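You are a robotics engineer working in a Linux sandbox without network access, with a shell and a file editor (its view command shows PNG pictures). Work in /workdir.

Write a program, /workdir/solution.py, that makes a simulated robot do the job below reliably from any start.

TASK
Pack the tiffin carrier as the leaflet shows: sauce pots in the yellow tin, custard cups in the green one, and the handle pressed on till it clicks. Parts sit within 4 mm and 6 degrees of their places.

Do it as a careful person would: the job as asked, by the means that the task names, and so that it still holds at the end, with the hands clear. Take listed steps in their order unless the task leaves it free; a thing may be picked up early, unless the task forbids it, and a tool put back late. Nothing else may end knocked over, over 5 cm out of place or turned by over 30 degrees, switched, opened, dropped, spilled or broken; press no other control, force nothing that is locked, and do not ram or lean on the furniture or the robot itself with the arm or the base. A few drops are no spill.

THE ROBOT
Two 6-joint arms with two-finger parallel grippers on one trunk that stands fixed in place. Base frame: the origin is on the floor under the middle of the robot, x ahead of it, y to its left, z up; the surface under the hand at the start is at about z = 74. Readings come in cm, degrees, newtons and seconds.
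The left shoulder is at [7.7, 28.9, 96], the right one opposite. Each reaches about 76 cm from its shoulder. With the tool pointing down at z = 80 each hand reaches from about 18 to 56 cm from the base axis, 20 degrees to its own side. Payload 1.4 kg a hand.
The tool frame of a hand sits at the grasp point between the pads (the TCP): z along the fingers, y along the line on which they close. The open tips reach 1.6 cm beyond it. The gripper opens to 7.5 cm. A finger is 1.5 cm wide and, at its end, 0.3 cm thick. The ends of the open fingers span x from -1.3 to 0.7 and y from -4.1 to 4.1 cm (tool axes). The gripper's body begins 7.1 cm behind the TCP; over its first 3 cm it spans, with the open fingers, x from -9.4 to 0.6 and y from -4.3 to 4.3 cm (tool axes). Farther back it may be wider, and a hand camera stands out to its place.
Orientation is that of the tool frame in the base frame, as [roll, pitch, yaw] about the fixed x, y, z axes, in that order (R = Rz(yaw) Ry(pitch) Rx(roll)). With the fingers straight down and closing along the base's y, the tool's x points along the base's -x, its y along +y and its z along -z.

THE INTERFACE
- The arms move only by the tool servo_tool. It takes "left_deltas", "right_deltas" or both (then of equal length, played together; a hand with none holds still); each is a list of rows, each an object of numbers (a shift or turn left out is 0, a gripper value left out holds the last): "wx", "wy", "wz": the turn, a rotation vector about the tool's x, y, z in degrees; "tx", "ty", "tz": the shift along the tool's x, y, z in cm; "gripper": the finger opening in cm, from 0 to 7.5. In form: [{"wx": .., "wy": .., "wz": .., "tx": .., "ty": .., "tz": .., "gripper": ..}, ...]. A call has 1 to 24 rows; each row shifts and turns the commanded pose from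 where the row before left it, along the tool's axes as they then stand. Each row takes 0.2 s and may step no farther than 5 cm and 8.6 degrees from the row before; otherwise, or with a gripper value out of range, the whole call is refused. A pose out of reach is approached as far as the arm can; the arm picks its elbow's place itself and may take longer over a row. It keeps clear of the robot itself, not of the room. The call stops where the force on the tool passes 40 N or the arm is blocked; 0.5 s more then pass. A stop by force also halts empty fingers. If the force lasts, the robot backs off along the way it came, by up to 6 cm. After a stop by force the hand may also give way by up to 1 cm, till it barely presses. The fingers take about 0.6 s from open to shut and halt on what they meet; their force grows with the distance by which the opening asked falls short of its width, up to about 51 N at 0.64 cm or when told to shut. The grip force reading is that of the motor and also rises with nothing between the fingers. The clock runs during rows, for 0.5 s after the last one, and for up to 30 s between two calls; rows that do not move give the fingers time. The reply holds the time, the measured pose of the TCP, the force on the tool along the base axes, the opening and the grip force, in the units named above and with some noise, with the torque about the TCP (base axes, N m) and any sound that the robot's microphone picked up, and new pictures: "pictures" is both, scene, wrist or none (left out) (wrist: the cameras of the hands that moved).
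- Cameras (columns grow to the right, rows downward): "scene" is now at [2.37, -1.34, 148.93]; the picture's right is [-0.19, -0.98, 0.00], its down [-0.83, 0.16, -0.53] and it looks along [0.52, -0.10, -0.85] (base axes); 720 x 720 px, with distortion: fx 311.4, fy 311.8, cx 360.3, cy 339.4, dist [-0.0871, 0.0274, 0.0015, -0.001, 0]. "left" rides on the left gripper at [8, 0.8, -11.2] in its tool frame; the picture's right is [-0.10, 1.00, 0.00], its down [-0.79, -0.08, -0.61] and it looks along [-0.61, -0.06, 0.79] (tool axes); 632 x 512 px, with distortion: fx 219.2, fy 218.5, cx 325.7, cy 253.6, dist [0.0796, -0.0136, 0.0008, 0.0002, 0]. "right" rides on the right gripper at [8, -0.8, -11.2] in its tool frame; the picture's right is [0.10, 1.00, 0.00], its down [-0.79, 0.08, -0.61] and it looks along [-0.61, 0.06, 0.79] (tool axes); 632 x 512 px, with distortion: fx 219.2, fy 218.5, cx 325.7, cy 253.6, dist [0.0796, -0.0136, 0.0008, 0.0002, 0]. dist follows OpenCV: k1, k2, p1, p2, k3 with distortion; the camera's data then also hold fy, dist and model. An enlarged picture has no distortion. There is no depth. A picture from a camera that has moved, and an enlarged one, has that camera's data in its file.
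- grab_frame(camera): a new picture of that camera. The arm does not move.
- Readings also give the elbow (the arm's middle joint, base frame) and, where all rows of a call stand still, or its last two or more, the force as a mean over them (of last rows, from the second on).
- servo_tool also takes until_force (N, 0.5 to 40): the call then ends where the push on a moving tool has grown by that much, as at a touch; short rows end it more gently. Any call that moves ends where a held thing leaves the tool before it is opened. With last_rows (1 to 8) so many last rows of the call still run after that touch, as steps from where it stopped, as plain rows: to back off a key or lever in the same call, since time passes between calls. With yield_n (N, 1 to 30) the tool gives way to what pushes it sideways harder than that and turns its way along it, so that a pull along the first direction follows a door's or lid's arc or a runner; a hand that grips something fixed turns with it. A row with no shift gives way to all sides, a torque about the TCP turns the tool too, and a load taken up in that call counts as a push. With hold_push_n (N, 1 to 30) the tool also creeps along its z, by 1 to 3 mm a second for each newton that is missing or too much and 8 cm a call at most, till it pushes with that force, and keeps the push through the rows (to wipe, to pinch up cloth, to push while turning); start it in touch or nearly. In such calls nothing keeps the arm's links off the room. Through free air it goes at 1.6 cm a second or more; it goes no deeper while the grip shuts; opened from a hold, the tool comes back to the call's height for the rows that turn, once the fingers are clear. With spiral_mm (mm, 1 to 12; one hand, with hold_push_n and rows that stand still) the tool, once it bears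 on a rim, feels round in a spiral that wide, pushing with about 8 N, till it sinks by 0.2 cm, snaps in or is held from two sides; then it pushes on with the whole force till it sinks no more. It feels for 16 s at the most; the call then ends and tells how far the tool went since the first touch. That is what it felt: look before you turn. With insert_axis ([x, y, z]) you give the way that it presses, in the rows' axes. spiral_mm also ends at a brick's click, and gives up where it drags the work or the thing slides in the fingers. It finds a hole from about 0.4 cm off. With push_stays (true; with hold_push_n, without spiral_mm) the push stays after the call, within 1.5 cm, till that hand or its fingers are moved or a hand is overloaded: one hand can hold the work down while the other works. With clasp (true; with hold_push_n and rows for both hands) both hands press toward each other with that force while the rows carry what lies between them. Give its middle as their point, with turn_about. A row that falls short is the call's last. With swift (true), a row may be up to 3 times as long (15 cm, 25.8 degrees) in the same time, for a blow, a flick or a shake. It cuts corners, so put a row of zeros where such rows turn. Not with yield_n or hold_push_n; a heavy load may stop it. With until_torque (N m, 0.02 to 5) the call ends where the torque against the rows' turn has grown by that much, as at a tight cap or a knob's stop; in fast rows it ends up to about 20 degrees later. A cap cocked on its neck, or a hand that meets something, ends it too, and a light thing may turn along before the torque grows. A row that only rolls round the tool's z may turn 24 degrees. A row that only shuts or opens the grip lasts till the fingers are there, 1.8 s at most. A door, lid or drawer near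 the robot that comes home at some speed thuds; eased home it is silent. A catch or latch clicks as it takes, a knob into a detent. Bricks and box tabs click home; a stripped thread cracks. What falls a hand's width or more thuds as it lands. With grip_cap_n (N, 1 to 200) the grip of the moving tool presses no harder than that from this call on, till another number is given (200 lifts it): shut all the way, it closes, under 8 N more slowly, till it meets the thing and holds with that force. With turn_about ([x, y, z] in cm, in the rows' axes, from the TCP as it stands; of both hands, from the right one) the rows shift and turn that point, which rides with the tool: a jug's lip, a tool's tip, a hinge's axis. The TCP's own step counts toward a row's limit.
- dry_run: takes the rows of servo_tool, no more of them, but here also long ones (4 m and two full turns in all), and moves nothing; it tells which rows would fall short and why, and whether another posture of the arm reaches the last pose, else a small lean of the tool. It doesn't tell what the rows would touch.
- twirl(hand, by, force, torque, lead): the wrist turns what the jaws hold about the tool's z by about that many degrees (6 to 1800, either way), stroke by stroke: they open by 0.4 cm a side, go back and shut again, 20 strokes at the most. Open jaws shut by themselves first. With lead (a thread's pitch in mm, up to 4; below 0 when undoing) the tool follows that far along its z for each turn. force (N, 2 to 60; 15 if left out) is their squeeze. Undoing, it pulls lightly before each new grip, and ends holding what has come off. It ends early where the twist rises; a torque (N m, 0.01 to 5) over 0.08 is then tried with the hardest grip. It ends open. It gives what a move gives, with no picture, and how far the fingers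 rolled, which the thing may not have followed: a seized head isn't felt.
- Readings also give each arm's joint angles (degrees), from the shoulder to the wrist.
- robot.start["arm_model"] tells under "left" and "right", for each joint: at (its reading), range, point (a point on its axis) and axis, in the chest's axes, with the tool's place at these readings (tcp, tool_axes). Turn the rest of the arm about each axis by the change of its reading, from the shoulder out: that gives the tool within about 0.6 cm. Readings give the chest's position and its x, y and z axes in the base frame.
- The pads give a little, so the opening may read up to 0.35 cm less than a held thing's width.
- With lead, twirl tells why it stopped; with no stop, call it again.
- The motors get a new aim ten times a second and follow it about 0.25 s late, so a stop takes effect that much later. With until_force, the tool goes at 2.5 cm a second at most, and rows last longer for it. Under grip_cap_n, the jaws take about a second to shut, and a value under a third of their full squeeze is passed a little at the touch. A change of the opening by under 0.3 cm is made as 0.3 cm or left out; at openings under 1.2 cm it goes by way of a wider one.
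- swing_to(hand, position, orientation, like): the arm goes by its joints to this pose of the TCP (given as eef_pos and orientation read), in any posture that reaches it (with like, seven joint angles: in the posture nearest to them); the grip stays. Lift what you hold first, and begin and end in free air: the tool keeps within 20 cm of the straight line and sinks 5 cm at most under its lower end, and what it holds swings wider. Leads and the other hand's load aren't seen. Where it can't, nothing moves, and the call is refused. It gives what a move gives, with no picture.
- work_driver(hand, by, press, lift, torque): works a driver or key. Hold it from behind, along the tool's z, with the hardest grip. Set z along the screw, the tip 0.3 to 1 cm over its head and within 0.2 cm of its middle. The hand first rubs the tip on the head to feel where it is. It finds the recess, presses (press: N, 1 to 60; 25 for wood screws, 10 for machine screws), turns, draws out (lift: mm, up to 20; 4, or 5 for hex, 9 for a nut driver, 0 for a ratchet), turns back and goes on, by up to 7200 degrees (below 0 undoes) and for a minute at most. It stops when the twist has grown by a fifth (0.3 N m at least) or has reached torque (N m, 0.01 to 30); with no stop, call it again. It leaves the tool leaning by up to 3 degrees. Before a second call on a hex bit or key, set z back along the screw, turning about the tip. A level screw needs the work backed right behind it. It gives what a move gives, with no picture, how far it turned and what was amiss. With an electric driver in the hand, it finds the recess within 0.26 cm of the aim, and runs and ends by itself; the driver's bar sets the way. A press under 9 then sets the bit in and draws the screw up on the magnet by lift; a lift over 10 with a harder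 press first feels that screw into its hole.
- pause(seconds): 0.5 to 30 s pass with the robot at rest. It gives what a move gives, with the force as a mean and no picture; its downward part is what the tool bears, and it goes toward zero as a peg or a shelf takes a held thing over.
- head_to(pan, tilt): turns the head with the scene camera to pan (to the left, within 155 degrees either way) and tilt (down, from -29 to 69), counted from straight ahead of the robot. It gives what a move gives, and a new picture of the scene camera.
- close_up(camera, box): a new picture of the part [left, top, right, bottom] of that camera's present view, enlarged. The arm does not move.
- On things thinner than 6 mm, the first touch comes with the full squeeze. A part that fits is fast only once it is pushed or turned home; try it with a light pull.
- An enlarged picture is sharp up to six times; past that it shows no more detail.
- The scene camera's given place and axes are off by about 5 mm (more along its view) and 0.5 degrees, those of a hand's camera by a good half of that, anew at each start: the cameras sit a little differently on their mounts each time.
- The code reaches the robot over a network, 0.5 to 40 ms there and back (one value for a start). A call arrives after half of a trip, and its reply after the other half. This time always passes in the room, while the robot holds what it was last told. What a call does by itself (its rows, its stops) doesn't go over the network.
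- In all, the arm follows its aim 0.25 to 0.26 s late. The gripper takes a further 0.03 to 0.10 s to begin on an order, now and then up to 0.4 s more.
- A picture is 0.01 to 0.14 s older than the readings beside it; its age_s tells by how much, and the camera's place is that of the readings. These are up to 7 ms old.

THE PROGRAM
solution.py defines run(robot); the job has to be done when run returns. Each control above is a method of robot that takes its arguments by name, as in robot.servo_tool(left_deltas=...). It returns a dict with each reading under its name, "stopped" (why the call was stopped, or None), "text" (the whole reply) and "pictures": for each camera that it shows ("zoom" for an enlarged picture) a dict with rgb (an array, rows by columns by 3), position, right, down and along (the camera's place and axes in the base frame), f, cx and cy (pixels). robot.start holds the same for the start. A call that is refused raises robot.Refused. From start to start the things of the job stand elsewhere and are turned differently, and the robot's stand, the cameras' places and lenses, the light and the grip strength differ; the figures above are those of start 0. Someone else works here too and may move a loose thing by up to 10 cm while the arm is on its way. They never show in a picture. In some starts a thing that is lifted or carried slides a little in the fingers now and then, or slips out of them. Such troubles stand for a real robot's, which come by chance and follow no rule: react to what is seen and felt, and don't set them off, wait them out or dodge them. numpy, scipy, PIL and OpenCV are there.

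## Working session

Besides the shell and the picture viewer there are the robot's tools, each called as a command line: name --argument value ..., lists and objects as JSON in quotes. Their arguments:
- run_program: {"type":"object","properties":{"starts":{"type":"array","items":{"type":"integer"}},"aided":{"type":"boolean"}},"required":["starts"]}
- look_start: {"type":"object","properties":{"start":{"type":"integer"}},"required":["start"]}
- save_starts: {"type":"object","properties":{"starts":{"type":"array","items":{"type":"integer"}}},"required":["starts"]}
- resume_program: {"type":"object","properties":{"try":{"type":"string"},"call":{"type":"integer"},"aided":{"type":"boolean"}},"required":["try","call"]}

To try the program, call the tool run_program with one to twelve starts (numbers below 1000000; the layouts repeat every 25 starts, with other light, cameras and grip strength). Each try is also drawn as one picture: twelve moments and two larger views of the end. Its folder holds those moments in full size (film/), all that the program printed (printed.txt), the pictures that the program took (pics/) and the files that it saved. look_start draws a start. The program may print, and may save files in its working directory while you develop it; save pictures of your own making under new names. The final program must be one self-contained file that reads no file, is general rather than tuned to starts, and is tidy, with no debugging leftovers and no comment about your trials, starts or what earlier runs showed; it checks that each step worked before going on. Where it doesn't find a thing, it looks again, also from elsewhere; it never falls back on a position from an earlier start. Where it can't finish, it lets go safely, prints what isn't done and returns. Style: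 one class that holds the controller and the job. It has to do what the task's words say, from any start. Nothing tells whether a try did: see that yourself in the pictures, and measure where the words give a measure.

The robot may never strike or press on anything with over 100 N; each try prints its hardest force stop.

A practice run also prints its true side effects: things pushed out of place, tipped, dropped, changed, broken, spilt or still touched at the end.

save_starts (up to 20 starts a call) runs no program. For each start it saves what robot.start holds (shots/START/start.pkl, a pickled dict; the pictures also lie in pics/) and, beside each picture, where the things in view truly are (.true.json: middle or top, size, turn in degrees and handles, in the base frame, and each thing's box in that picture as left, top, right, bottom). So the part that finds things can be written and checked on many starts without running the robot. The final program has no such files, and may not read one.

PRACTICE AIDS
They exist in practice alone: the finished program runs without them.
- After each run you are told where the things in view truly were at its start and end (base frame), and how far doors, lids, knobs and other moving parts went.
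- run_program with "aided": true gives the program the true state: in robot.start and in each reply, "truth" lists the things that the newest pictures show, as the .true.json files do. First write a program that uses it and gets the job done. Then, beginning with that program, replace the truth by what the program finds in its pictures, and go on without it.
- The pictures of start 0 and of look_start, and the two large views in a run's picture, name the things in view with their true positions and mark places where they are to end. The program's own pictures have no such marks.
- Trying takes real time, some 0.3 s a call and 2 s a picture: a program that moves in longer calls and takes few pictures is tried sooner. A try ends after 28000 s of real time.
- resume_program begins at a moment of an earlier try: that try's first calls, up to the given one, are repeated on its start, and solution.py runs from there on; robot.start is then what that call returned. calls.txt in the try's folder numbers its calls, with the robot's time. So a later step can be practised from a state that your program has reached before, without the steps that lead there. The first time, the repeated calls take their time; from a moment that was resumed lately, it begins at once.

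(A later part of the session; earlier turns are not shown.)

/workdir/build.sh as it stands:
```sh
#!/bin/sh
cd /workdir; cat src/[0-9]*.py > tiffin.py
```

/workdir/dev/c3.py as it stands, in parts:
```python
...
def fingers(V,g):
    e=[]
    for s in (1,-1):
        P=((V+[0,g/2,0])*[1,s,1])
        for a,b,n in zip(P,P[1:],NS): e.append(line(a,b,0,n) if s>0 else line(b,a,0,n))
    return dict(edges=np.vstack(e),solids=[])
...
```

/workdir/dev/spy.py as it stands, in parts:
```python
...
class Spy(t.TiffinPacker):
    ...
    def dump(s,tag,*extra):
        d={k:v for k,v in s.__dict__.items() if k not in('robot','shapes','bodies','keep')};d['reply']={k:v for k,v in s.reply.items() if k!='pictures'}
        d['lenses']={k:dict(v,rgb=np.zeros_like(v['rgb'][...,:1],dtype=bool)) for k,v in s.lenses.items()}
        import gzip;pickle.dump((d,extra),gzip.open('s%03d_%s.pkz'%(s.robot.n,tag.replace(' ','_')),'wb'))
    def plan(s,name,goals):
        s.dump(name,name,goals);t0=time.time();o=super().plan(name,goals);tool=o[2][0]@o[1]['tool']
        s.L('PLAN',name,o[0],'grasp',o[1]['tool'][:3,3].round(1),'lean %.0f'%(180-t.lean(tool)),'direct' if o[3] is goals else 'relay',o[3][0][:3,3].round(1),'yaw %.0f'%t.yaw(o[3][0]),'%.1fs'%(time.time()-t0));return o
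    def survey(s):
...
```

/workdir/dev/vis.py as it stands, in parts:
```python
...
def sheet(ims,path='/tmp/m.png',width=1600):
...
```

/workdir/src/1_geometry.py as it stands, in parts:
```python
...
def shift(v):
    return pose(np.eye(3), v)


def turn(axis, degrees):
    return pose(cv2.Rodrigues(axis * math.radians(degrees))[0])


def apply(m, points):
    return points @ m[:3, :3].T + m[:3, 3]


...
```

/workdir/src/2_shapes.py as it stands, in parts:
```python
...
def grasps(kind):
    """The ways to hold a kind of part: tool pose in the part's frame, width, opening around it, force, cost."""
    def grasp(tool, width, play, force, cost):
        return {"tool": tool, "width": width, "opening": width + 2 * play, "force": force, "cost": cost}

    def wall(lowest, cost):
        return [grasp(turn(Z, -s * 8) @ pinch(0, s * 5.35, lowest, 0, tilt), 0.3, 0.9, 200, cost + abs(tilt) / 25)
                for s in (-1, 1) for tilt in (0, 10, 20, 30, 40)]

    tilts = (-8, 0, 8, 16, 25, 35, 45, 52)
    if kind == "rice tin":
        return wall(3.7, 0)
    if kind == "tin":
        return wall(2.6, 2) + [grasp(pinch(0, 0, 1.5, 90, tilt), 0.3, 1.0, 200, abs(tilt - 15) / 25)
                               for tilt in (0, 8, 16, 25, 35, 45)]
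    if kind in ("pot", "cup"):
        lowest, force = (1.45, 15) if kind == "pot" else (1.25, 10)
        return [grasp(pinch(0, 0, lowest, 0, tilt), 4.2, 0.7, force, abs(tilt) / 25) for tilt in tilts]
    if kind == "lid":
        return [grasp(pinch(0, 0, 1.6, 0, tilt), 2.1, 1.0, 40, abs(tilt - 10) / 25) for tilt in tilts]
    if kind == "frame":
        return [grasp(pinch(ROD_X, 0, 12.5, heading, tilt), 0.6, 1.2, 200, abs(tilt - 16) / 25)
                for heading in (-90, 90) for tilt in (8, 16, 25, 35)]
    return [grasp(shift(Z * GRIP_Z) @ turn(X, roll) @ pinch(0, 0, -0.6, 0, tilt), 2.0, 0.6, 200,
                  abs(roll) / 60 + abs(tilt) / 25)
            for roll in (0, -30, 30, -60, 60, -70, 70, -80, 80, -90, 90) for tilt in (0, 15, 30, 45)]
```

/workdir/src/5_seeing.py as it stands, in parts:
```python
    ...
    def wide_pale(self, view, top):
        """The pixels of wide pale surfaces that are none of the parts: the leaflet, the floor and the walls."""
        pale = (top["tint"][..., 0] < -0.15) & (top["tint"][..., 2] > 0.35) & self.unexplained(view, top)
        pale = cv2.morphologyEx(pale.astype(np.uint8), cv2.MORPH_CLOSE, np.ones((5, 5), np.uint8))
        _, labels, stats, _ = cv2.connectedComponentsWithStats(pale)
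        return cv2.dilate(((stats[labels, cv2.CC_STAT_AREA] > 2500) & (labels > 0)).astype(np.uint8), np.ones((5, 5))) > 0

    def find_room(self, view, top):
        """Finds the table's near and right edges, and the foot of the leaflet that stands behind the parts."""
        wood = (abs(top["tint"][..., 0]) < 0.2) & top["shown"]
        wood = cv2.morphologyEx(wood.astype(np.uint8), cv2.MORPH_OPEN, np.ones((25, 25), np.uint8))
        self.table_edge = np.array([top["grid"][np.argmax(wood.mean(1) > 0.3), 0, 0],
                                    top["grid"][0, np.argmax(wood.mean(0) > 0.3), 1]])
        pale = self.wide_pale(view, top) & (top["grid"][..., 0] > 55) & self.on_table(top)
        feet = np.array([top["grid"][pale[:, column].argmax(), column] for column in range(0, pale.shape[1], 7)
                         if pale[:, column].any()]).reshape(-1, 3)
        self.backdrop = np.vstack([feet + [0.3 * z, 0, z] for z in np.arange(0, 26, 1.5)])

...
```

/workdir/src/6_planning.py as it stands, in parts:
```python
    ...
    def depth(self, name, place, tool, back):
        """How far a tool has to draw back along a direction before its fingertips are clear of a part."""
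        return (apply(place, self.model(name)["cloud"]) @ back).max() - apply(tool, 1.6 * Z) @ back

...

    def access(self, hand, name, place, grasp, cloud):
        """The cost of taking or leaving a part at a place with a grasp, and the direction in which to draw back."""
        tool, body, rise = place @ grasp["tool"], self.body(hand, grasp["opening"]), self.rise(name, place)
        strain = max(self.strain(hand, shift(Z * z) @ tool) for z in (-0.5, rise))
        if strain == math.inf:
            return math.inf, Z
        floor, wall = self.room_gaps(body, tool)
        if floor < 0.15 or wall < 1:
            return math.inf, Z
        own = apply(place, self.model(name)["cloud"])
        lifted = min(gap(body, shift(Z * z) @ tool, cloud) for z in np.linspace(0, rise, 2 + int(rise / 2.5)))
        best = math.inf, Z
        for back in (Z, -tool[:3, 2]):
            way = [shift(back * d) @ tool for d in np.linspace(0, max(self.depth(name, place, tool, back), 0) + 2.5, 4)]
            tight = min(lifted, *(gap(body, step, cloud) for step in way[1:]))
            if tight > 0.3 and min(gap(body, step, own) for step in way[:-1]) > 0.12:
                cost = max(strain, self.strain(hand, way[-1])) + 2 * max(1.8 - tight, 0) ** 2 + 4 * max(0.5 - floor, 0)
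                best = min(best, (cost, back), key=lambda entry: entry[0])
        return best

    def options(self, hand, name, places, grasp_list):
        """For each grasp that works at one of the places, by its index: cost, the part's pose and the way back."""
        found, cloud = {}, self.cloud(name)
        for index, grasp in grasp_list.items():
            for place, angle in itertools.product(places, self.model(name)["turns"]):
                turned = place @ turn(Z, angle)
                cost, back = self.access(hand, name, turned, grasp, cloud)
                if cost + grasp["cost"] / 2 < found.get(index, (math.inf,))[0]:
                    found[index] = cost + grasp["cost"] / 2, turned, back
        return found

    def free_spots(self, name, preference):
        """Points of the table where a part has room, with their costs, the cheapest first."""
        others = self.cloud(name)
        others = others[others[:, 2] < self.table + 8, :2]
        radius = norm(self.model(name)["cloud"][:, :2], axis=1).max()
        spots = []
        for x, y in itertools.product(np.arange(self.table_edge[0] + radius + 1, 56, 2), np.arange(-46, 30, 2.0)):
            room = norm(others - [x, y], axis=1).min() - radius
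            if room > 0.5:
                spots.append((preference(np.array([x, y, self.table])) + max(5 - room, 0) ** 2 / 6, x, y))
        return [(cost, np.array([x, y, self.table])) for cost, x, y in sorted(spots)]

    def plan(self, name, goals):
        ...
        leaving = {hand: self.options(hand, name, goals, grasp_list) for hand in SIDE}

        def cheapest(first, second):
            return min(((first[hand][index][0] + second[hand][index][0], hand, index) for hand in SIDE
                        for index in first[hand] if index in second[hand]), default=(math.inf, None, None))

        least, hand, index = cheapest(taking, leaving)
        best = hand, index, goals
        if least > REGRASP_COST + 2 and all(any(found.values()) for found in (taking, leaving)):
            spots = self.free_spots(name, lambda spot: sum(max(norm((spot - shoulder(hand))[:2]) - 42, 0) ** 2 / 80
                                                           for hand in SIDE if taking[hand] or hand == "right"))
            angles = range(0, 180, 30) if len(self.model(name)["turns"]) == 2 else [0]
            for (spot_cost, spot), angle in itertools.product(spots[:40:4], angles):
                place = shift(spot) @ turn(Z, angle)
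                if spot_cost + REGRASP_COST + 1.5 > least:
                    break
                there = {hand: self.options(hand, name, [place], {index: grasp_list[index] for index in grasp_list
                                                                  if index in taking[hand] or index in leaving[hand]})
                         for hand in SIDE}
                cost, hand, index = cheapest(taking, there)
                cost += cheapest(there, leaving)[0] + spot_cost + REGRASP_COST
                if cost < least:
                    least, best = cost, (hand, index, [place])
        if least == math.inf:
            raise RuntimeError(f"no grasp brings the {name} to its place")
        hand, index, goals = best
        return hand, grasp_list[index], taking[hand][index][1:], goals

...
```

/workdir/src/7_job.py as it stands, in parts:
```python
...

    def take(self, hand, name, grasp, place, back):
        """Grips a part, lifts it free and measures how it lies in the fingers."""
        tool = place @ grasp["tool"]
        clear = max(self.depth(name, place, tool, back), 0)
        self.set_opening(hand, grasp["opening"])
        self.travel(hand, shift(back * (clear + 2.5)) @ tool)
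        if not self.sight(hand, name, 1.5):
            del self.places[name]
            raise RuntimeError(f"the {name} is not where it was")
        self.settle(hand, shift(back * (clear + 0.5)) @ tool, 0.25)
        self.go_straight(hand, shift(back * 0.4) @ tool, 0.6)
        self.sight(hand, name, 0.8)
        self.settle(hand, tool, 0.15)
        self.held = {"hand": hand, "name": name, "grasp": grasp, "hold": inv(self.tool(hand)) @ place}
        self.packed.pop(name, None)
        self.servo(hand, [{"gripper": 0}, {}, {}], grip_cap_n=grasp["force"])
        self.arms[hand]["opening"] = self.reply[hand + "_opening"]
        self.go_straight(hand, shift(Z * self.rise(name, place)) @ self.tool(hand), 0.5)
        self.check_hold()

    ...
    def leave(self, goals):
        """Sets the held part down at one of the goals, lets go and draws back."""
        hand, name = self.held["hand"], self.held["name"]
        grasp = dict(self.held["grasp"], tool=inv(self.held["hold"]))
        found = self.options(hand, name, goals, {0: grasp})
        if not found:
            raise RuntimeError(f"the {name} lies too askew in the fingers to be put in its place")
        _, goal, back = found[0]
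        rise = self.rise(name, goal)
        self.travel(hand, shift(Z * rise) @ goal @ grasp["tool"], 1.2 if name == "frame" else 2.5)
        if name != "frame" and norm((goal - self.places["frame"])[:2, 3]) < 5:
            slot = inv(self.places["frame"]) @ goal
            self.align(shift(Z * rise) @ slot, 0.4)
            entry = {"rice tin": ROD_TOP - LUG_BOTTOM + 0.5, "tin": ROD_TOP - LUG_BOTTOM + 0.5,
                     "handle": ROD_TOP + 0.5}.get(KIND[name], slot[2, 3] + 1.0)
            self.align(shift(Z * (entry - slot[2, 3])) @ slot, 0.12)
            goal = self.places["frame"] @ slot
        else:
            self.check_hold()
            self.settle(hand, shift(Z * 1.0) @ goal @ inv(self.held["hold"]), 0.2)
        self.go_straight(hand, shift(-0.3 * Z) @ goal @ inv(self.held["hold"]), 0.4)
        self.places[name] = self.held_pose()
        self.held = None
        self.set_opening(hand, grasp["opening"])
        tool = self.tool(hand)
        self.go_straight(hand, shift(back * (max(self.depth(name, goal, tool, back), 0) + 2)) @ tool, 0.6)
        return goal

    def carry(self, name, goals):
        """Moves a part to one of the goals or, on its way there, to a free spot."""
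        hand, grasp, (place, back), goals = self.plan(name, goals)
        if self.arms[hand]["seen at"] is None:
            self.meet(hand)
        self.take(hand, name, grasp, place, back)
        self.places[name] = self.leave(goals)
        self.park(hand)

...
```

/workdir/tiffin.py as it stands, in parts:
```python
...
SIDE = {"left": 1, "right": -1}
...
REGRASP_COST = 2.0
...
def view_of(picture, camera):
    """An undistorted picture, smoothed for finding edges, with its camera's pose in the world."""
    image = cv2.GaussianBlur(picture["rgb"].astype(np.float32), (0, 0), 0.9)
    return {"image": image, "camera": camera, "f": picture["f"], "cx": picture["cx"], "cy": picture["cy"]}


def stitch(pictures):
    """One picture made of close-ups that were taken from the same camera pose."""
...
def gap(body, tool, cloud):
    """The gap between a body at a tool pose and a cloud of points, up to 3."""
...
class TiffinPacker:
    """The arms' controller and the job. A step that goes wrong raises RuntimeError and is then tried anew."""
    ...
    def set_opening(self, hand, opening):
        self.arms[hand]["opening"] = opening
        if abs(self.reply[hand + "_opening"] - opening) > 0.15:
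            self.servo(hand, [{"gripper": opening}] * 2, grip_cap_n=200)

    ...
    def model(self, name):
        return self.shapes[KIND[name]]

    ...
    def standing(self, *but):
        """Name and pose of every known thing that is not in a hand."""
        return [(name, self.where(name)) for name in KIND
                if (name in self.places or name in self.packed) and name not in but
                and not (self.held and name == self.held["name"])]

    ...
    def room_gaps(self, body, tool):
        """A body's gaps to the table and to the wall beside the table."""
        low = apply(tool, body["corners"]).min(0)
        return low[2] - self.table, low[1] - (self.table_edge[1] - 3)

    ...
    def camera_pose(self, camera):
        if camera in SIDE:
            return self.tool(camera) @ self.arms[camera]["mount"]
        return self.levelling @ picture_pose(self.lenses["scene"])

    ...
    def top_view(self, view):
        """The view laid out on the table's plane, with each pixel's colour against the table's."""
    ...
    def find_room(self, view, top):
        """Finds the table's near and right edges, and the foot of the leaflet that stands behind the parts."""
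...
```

View /tmp/m.png

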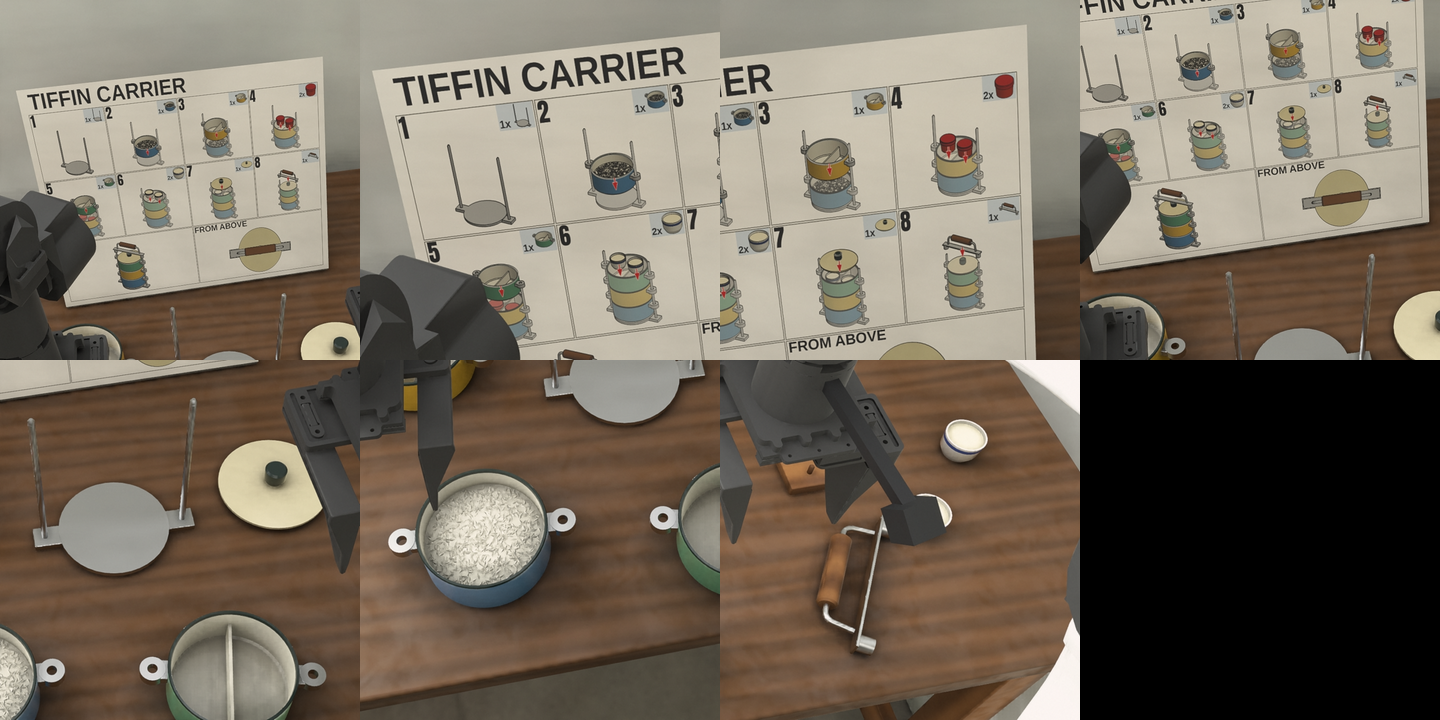

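```bash
cd /workdir && python3 - <<'E'
p='src/6_planning.py';s=open(p).read()
a=s.index('    def access(');b=s.index('    def free_spots(')
s=s[:a]+'''    def access(self, hand, name, place, grasp, cloud):
        """How to get at a part at a place with a grasp: cost, the fingers' opening and the direction to draw back."""
        tool, rise = place @ grasp["tool"], self.rise(name, place)
        best = {"cost": math.inf}
        strain = max(self.strain(hand, shift(Z * z) @ tool) for z in (-0.5, rise))
        if strain == math.inf:
            return best
        own = apply(place, self.model(name)["cloud"])
        for play, penalty in ((grasp["play"], 0), (grasp["play"] / 2, 0.8)):
            body = self.body(hand, grasp["width"] + 2 * play)
            floor, wall = self.room_gaps(body, tool)
            if floor < 0.15 or wall < 1 or penalty + strain > best["cost"]:
                break
            lifted = min(gap(body, shift(Z * z) @ tool, cloud) for z in np.linspace(0, rise, 2 + int(rise / 2.5)))
            for back in (Z, -tool[:3, 2]) if lifted > 0.25 else ():
                way = [shift(back * d) @ tool for d in np.linspace(0, self.depth(name, place, tool, back) + 2.5, 4)]
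                tight = min(lifted, *(gap(body, step, cloud) for step in way[1:]))
                if tight > 0.25 and min(gap(body, step, own) for step in way[:-1]) > 0.12:
                    cost = (max(strain, self.strain(hand, way[-1])) + 2 * max(1.8 - tight, 0) ** 2
                            + 4 * max(0.5 - floor, 0) + penalty + grasp["cost"] / 2)
                    if cost < best["cost"]:
                        best = {"cost": cost, "place": place, "opening": grasp["width"] + 2 * play, "back": back}
        return best

    def options(self, hand, name, places, grasp_list):
        """For each grasp that works at one of the places, by its index, the best access."""
        found, cloud = {}, self.cloud(name)
        for index, grasp in grasp_list.items():
            best = min((self.access(hand, name, place @ turn(Z, angle), grasp, cloud)
                        for place in places for angle in self.model(name)["turns"]), key=lambda entry: entry["cost"])
            if best["cost"] < math.inf:
                found[index] = best
        return found

'''+s[b:]
s=s.replace('''        return (apply(place, self.model(name)["cloud"]) @ back).max() - apply(tool, 1.6 * Z) @ back''','''        return max(0, (apply(place, self.model(name)["cloud"]) @ back).max() - apply(tool, 1.6 * Z) @ back)''')
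s=s.replace("first[hand][index][0] + second[hand][index][0]",'first[hand][index]["cost"] + second[hand][index]["cost"]')
s=s.replace("taking[hand][index][1:], goals","taking[hand][index], goals")
s=s.replace('''        if least > REGRASP_COST + 2 and all(any(found.values()) for found in (taking, leaving)):''','''        ends = sum(min((way["cost"] for hand in SIDE for way in found[hand].values()), default=math.inf)
                   for found in (taking, leaving))
        if least > ends + REGRASP_COST + 1:''')
s=s.replace("if spot_cost + REGRASP_COST + 1.5 > least:","if ends + spot_cost + REGRASP_COST + 0.5 > least:")
open(p,'w').write(s)
p='src/2_shapes.py';s=open(p).read()
s=s.replace('''"opening": width + 2 * play, "force"''','''"play": play, "force"''').replace("width, opening around it, force, cost","width, play on each side, force, cost")
open(p,'w').write(s)
p='src/7_job.py';s=open(p).read()
s=s.replace('''    def take(self, hand, name, grasp, place, back):
        """Grips a part, lifts it free and measures how it lies in the fingers."""
        tool = place @ grasp["tool"]
        clear = max(self.depth(name, place, tool, back), 0)
        self.set_opening(hand, grasp["opening"])''','''    def take(self, hand, name, grasp, way):
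        """Grips a part, lifts it free and measures how it lies in the fingers."""
        place, back = way["place"], way["back"]
        tool = place @ grasp["tool"]
        clear = self.depth(name, place, tool, back)
        self.set_opening(hand, way["opening"])''')
s=s.replace('''_, goal, back = found[0]''','''goal, back = found[0]["place"], found[0]["back"]''')
s=s.replace('''self.set_opening(hand, grasp["opening"])''','''self.set_opening(hand, found[0]["opening"])''')
s=s.replace("(max(self.depth(name, goal, tool, back), 0) + 2)","(self.depth(name, goal, tool, back) + 2)")
s=s.replace("hand, grasp, (place, back), goals =","hand, grasp, way, goals =").replace("self.take(hand, name, grasp, place, back)","self.take(hand, name, grasp, way)")
open(p,'w').write(s)
p='dev/spy.py';s=open(p).read()
s=s.replace("tool=o[2][0]@o[1]['tool']","tool=o[2]['place']@o[1]['tool']").replace("'%.1fs'%(time.time()-t0));return o","'cost %.1f %.1fs'%(o[2]['cost'],time.process_time()-t0));return o").replace("s.dump(name,name,goals);t0=time.time()","s.dump(name,name,goals);t0=time.process_time()")
open(p,'w').write(s)
E
./build.sh
```

```text
(no output)
```

run_program --starts '[4]' --aided true

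```text
start 4: the program ran to its end; ended at 208 s after 177 calls; force stops 0; side effects: pinto pot1 on the floor; picture: runs/014_start4/film.png
truly, at the start (base frame, cm): carrier frame middle [46.9, -10.3, 82.8], turned -89.0 degrees; blue tin middle [37.0, 9.6, 76.5], turned 168.0 degrees; yellow tin middle [31.2, -10.1, 76.5], turned 78.0 degrees; green tin middle [39.0, -29.0, 76.5], turned -90.0 degrees; sauce pot middle [54.9, 8.6, 75.4], turned -6.0 degrees; sauce pot middle [51.4, 20.6, 75.4], turned -91.0 degrees; custard cup middle [33.6, -42.6, 75.3], turned 132.0 degrees; custard cup middle [35.3, -50.8, 75.3], turned -77.0 degrees; cream lid middle [62.8, -10.5, 75.6], turned -23.0 degrees; carrier handle middle [61.2, -37.5, 75.7], turned -45.0 degrees; peg board middle [60.8, -43.3, 75.1], turned -114.0 degrees
truly, at the end (base frame, cm): carrier frame middle [45.8, -10.1, 82.8], turned -63.0 degrees; blue tin middle [45.8, -10.0, 77.3], turned 117.0 degrees; yellow tin middle [45.9, -10.0, 81.8], turned 117.0 degrees; green tin middle [39.0, -29.0, 76.5], turned -90.0 degrees; sauce pot middle [54.9, 8.6, 75.4], turned -6.0 degrees; sauce pot middle [46.1, -8.9, 1.4], turned -51.0 degrees; custard cup middle [33.6, -42.6, 75.3], turned 132.0 degrees; custard cup middle [35.3, -50.8, 75.3], turned -77.0 degrees; cream lid middle [62.8, -10.5, 75.6], turned -23.0 degrees; carrier handle middle [61.2, -37.5, 75.7], turned -45.0 degrees
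                 ~~~~~~~~~~^^^^^^
  File "/workdir/tiffin.py", line 623, in where
    return self.places["frame"] @ self.packed[name] if name in self.packed else self.places[name]
                                                                                ~~~~~~~~~~~^^^^^^
KeyError: 'first pot'
```

```bash
cd /workdir && grep -v "err " runs/014_start4/log.txt | cut -c1-170 | sed -n '/PLAN first pot/,$p' | head -50; ls runs/014_start4/*.jpg | tail -8
```

```text
149   163s PLAN first pot left grasp [-0.2  0.   3. ] lean 0 relay [21.9 -8.  73.9] yaw 0 cost 0.0 1.5s
152   173s   travel left [51.2 20.  80.9] rest [-0.9  0.4 -0.9  0.5  2.2  0.5] q [ 7. 55. 60. 62. 87. 53.]
153   173s   fit#67 hand first pot q0.95 d [-0.26  0.23 -0.63  0.95  0.8   0.  ] 
157   177s   settle 4 from [-1.11  0.53 -3.59  1.1   2.92  0.39] to [-0.17 -0.03 -0.31 -0.05 -0.18  0.05]
158   178s   straight rest [-0.16 -0.05  0.08  0.09  0.81  0.03] open 5.62
159   178s   fit#68 hand first pot q0.88 d [ 0.05  0.3  -0.06  0.43  0.32  0.  ] 
163   182s   settle 4 from [-0.11  0.23 -0.38  0.3   0.95  0.4 ] to [-0.33 -0.11 -0.01  0.02  0.53  0.01]
165   186s   straight rest [ 0.85 -0.14  0.83 -0.28 -2.41  0.05] open 4.11
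166   186s   fit#69 hand first pot q0.95 d [-0.04 -0.24  0.05  0.27  0.96  0.01] 
168   195s   travel left [22.3 -8.  80. ] rest [-0.1  0.  -0.6  0.9  0.8 -0.2] q [60. 41. 90. 46. 88. 62.]
169   195s   fit#70 hand first pot q0.92 d [ 0.    0.   -0.01  0.03  0.05  0.02] 
170   196s   settle 1 from [-0.13  0.04 -2.59  0.89  0.79 -0.25] to [ 0.09 -0.1  -0.04  0.19  0.08 -0.05]
171   197s   straight rest [-0.17  0.38 -0.08  0.48  0.17  0.15] open 4.11
   TEXT heard: thud, thud
173   200s   straight rest [ 0.21 -0.53  0.35 -1.11 -0.69  0.03] open 5.59
175   208s   travel left [ 21.3  45.  107.7] rest [ 0.  -0.  -0.2 -0.3  0.3 -0.5] q [-45. -14.  94.  82.  90.   0.]
177   208s   fit#71 scene frame q0.73 d [ 0.01 -0.01  0.   -0.    0.    0.03]  [-0.1 -0.6 -0. ] 0
177   208s SURVEY missing ['first pot'] table 73.94 frame [-0.1 -0.6 -0. ] 0; handle [-0.2 -0.6 -0.1] -0
Traceback (most recent call last):
  File "/workdir/dev/spy.py", line 57, in run
    try: p.run()
         ~~~~~^^
  File "/workdir/tiffin.py", line 1285, in run
    self.carry(name, [self.places["frame"] @ slot for slot in self.slots(name)])
    ~~~~~~~~~~^^^^^^^^^^^^^^^^^^^^^^^^^^^^^^^^^^^^^^^^^^^^^^^^^^^^^^^^^^^^^^^^^^
  File "/workdir/tiffin.py", line 1236, in carry
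    hand, grasp, way, goals = self.plan(name, goals)
                              ~~~~~~~~~^^^^^^^^^^^^^
  File "/workdir/dev/spy.py", line 47, in plan
    s.dump(name,name,goals);t0=time.process_time();o=super().plan(name,goals);tool=o[2]['place']@o[1]['tool']
                                                     ~~~~~~~~~~~~^^^^^^^^^^^^
  File "/workdir/tiffin.py", line 1092, in plan
    taking = {hand: self.options(hand, name, [self.where(name)], grasp_list) for hand in SIDE}
                                              ~~~~~~~~~~^^^^^^
  File "/workdir/tiffin.py", line 623, in where
    return self.places["frame"] @ self.packed[name] if name in self.packed else self.places[name]
                                                                                ~~~~~~~~~~~^^^^^^
KeyError: 'first pot'

runs/014_start4/f064.jpg
runs/014_start4/f065.jpg
runs/014_start4/f066.jpg
runs/014_start4/f067.jpg
runs/014_start4/f068.jpg
runs/014_start4/f069.jpg
runs/014_start4/f070.jpg
runs/014_start4/f071.jpg
```

View /workdir/runs/014_start4/film.png

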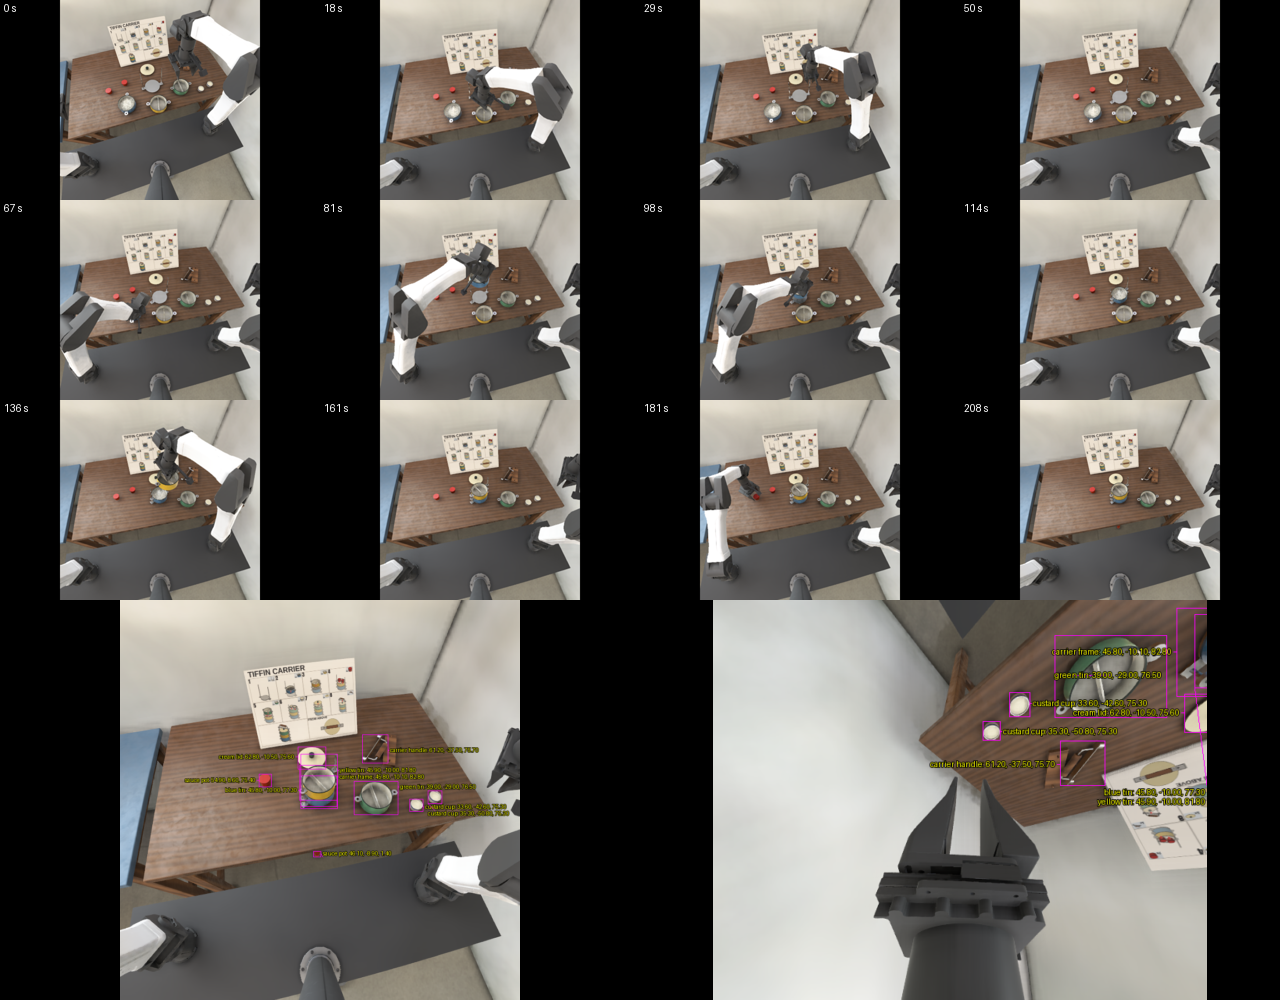

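```bash
cd /workdir && cat > dev/t5.py <<'E'
from dbg import *
import glob
class R: pass
ims=[]
for f in sorted(glob.glob('runs/011_start*/log.pkl')):
    r,zs=pickle.load(open(f,'rb'));i=int(f.split('start')[1].split('/')[0])
    R.start=pickle.load(open(f'shots/{i}/start.pkl','rb'));p=t.TiffinPacker(R);p.reply=r;p.lenses['scene']=r['pictures']['scene']
    v=t.view_of(t.stitch(zs),p.camera_pose('scene'));top=p.top_view(v);p.find_room(v,top)
    im=top['image'].clip(0,255).astype(np.uint8).copy();c=((p.table_edge-[16,-80])/.15).astype(int)
    im[c[0]]=(255,0,255);im[:,c[1]]=(255,0,255);print(i,p.table_edge)
    ims.append(im[::-1,::-1])
sheet(ims,width=1900)
E
python3 dev/t5.py; cat dev/vis.py | grep -A14 "def sheet"
```

```text
1 [ 18.25 -67.7 ]
10 [ 19.3 -62.9]
2 [ 21.1 -69.2]
3 [ 22.9 -74.9]
4 [ 18.85 -75.5 ]
7 [ 25.  -65.3]
def sheet(ims,path='/tmp/m.png',width=1600):
    from PIL import Image
    x=y=h=0;pos=[]
    for im in ims:
        if x+im.shape[1]>width and x: x=0;y+=h;h=0
        pos.append((x,y));x+=im.shape[1];h=max(h,im.shape[0])
    M=Image.new('RGB',(max(p[0]+i.shape[1] for p,i in zip(pos,ims)),y+h))
    for im,p in zip(ims,pos): M.paste(Image.fromarray(im),p)
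    M.save(path)
def calib(make,par,free,obs,rounds=4,sig=0.15):
    """obs: list of [pic, M]; refines the free dimensions and the poses together."""
    from scipy.optimize import least_squares
    par=dict(par)
    for rd in range(rounds):
        sh=make(par);hits=[]
```

View /tmp/m.png

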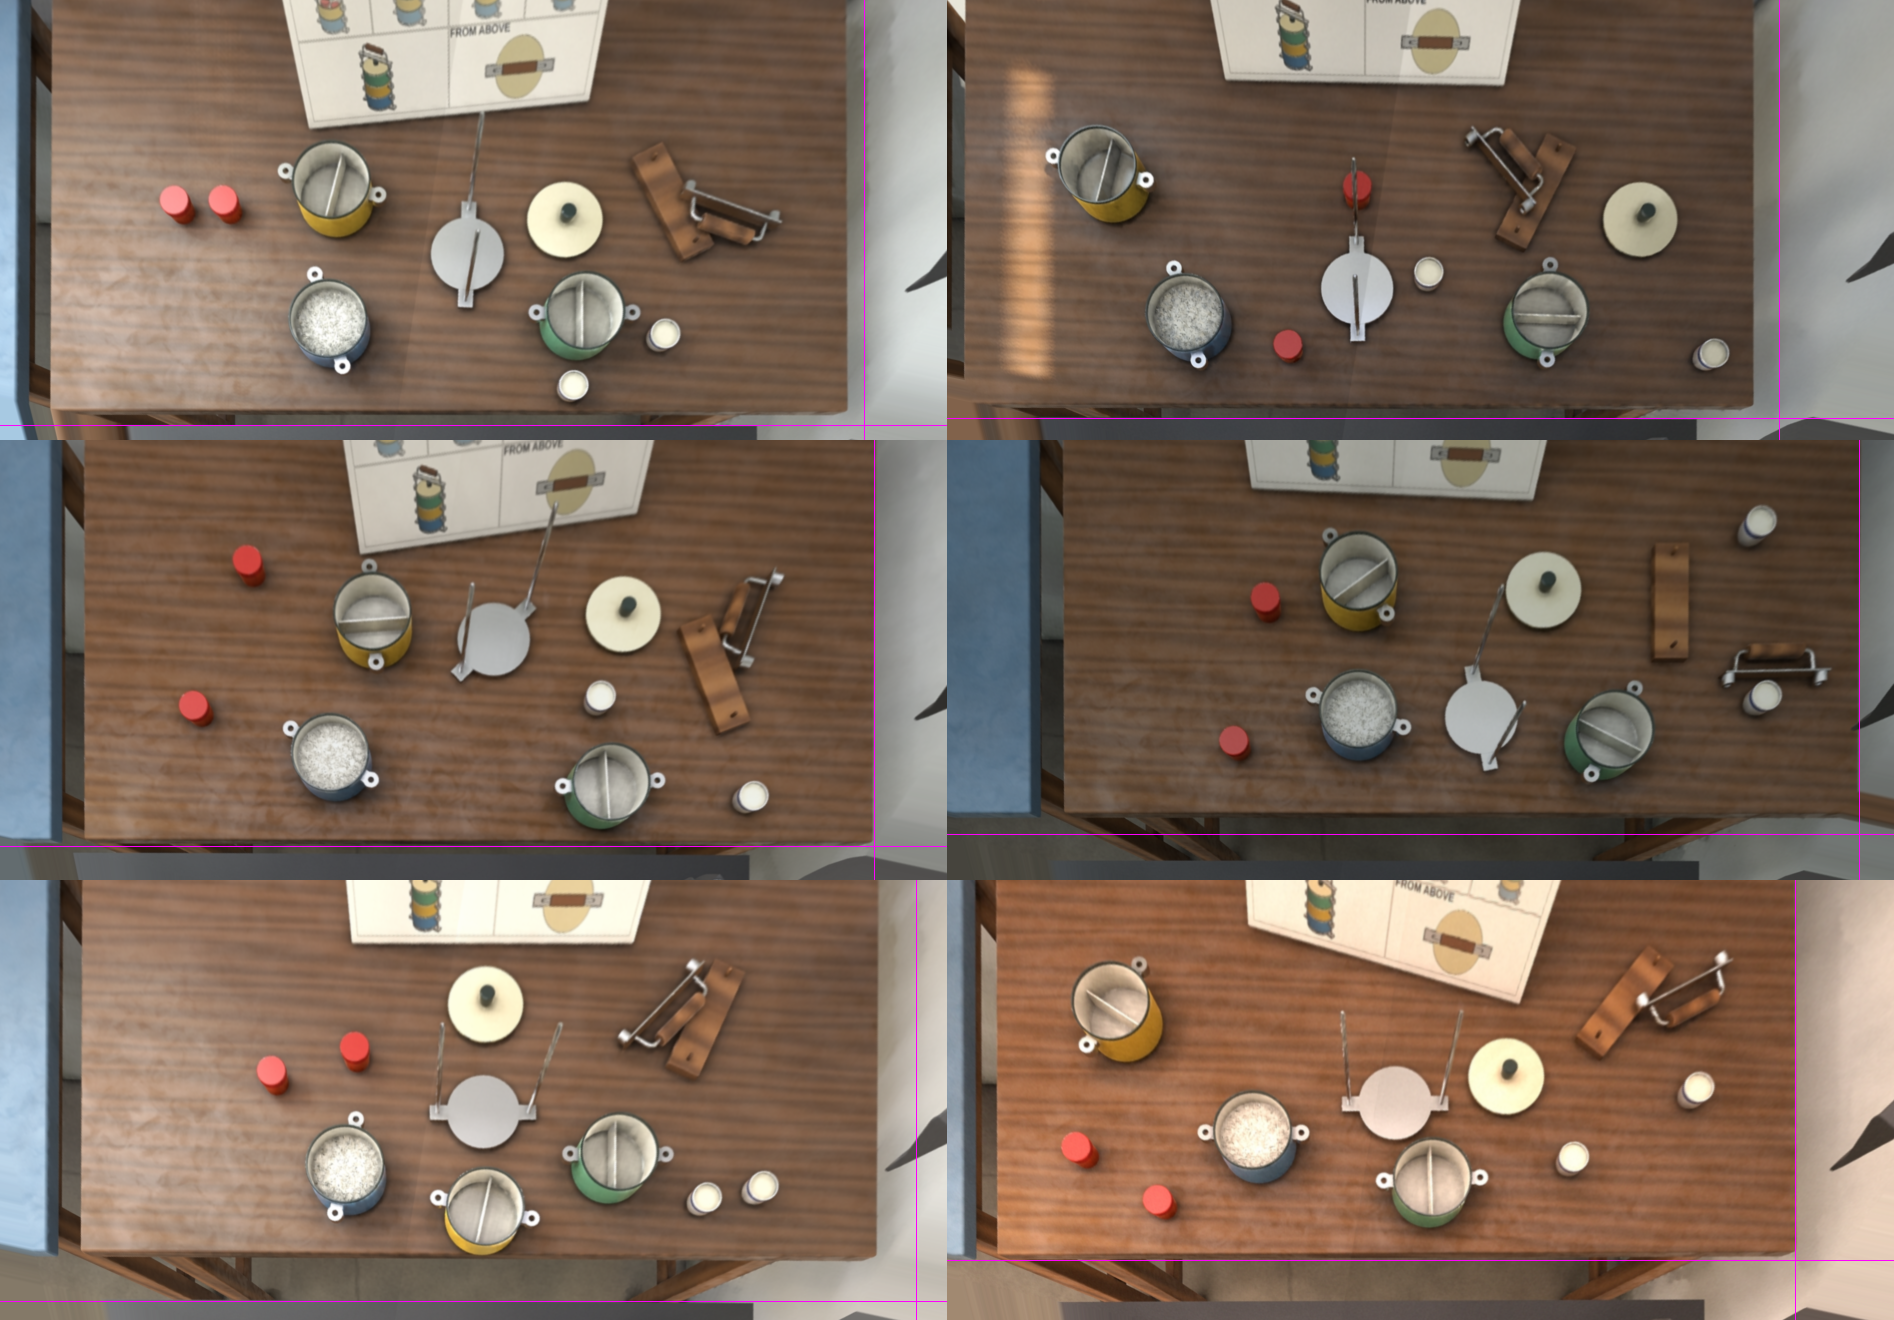

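```bash
cd /workdir && python3 - <<'E'
p='src/5_seeing.py';s=open(p).read()
a=s.index('        wood = (abs(top["tint"][..., 0]) < 0.2)');b=s.index('        pale = self.wide_pale(view, top) & (top["grid"]')
s=s[:a]+'''        xs, ys = top["grid"][:, 0, 0], top["grid"][0, :, 1]
        profiles = ((xs, np.median(top["tint"][:, abs(ys + 10) < 45], axis=1), 33),
                    (ys, np.median(top["tint"][xs > 32], axis=0), -52))
        for axis, (along, tint, inside) in enumerate(profiles):
            step = abs(tint[:-6] - tint[6:]) @ [2, 2, 1]
            self.table_edge[axis] = along[:-6][(step > 0.25) & (along[:-6] < inside)].max(initial=along[0])
'''+s[b:]
open(p,'w').write(s)
E
./build.sh; python3 dev/t5.py;  python3 -c "
from PIL import Image
i=Image.open('/tmp/m.png');i.resize((i.width*2//3,i.height*2//3),Image.LANCZOS).save('/tmp/m.png')"
```

```text
1 [ 20.5 -65. ]
10 [ 21.25 -59.  ]
2 [ 21.85 -69.05]
3 [ 26.05 -74.75]
4 [ 32.95 -69.5 ]
7 [ 26.05 -65.15]
```

View /tmp/m.png

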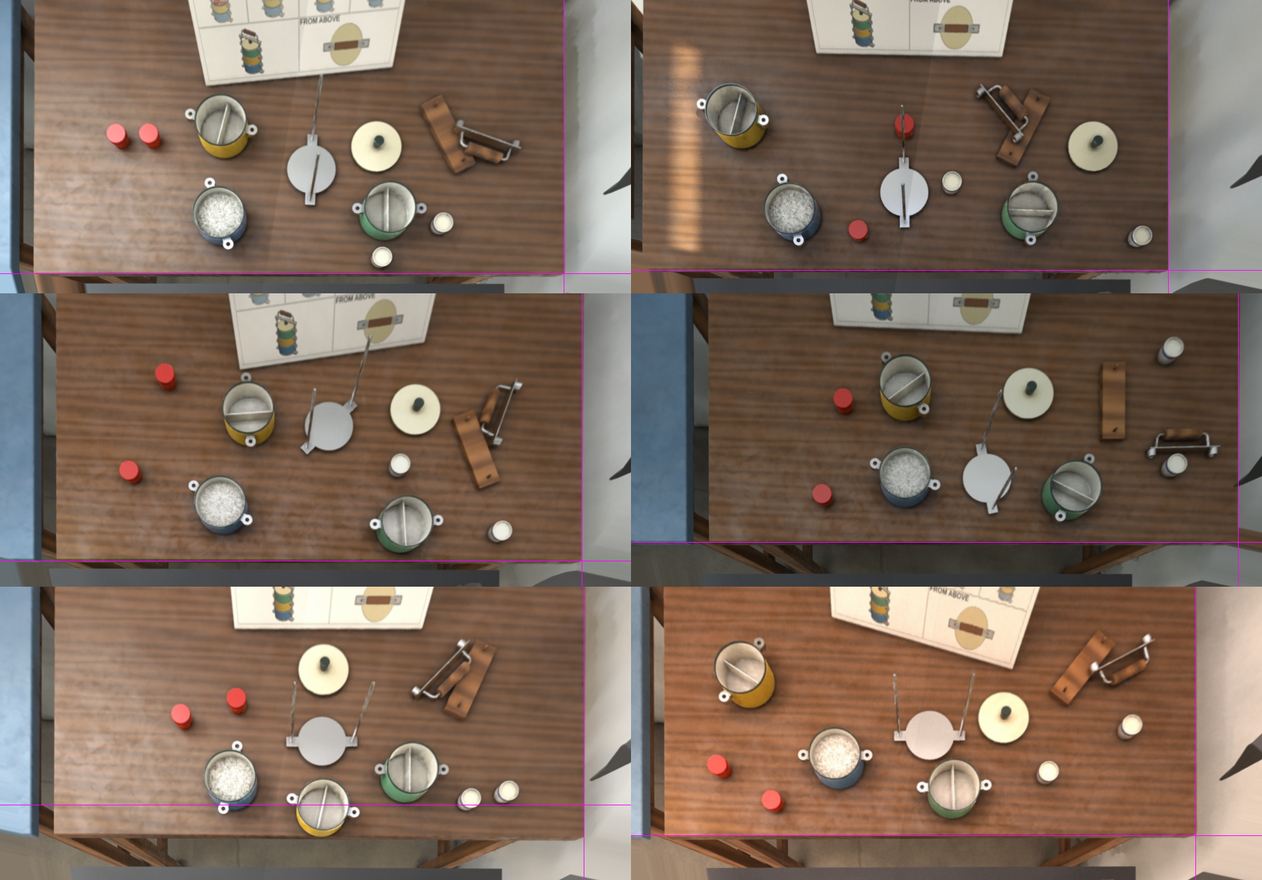

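```bash
cd /workdir && python3 - <<'E'
p='src/5_seeing.py';s=open(p).read()
s=s.replace('''        profiles = ((xs, np.median(top["tint"][:, abs(ys + 10) < 45], axis=1), 33),
                    (ys, np.median(top["tint"][xs > 32], axis=0), -52))
        for axis, (along, tint, inside) in enumerate(profiles):
            step = abs(tint[:-6] - tint[6:]) @ [2, 2, 1]
            self.table_edge[axis] = along[:-6][(step > 0.25) & (along[:-6] < inside)].max(initial=along[0])
''','''        inside = np.min([place[:2, 3] - 2 for _, place in self.standing()] + [[33, -52]], axis=0)
        profiles = np.median(top["tint"][:, abs(ys + 10) < 55], axis=1), np.median(top["tint"][xs > 32], axis=0)
        for axis, (along, tint) in enumerate(zip((xs[:-6], ys[:-6]), profiles)):
            step = abs(tint[:-6] - tint[6:]) @ [2, 2, 1]
            self.table_edge[axis] = along[(step > 0.25) & (along < inside[axis])].max(initial=along[0])
''')
open(p,'w').write(s)
p='src/6_planning.py';s=open(p).read()
s=s.replace("np.arange(self.table_edge[0] + radius + 1, 56, 2)","np.arange(self.table_edge[0] + radius + 4, 56, 2)")
open(p,'w').write(s)
E
./build.sh; python3 dev/t1.py | cut -c1-60
```

```text
1 1.8s [ 20.35 -65.  ] [] frame [-0.7 -0.4  0.1] -0; blue ti
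10 1.8s [ 20.95 -59.  ] ['peg board'] frame [ 0.2 -0.1  0. ]
2 1.7s [ 21.85 -69.05] [] frame [ 0.8 -0.1  0. ] 0; blue tin
3 1.8s [ 26.05 -74.75] [] frame [ 0.  -0.1  0.1] -0; blue ti
4 1.7s [ 26.05 -69.5 ] [] frame [-0.1 -0.2  0.1] -1; blue ti
7 1.8s [ 25.9  -65.15] [] frame [ 0.1 -0.2  0.1] 0; blue tin
```

run_program --starts '[4]' --aided true

```text
start 4: the program ran to its end; ended at 116 s after 96 calls; force stops 0; side effects: none; picture: runs/015_start4/film.png
truly, at the start (base frame, cm): carrier frame middle [46.9, -10.3, 82.8], turned -89.0 degrees; blue tin middle [37.0, 9.6, 76.5], turned 168.0 degrees; yellow tin middle [31.2, -10.1, 76.5], turned 78.0 degrees; green tin middle [39.0, -29.0, 76.5], turned -90.0 degrees; sauce pot middle [54.9, 8.6, 75.4], turned -6.0 degrees; sauce pot middle [51.4, 20.6, 75.4], turned -91.0 degrees; custard cup middle [33.6, -42.6, 75.3], turned 132.0 degrees; custard cup middle [35.3, -50.8, 75.3], turned -77.0 degrees; cream lid middle [62.8, -10.5, 75.6], turned -23.0 degrees; carrier handle middle [61.2, -37.5, 75.7], turned -45.0 degrees; peg board middle [60.8, -43.3, 75.1], turned -114.0 degrees
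truly, at the end (base frame, cm): carrier frame middle [45.7, -10.4, 82.8], turned -64.0 degrees; blue tin middle [45.9, -10.5, 77.3], turned 116.0 degrees; yellow tin middle [32.7, -0.7, 76.5], turned 80.0 degrees; green tin middle [39.0, -29.0, 76.5], turned -90.0 degrees; sauce pot middle [54.9, 8.6, 75.4], turned -6.0 degrees; sauce pot middle [51.4, 20.6, 75.4], turned -91.0 degrees; custard cup middle [33.6, -42.6, 75.3], turned 132.0 degrees; cream lid middle [62.8, -10.5, 75.6], turned -23.0 degrees; carrier handle middle [61.2, -37.5, 75.7], turned -45.0 degrees
^^^^^^^^^^^^^^^^^^^
  File "/workdir/tiffin.py", line 1241, in carry
    self.take(hand, name, grasp, way)
    ~~~~~~~~~^^^^^^^^^^^^^^^^^^^^^^^^
  File "/workdir/tiffin.py", line 1173, in take
    raise RuntimeError(f"the {name} is not where it was")
RuntimeError: the yellow tin is not where it was
```

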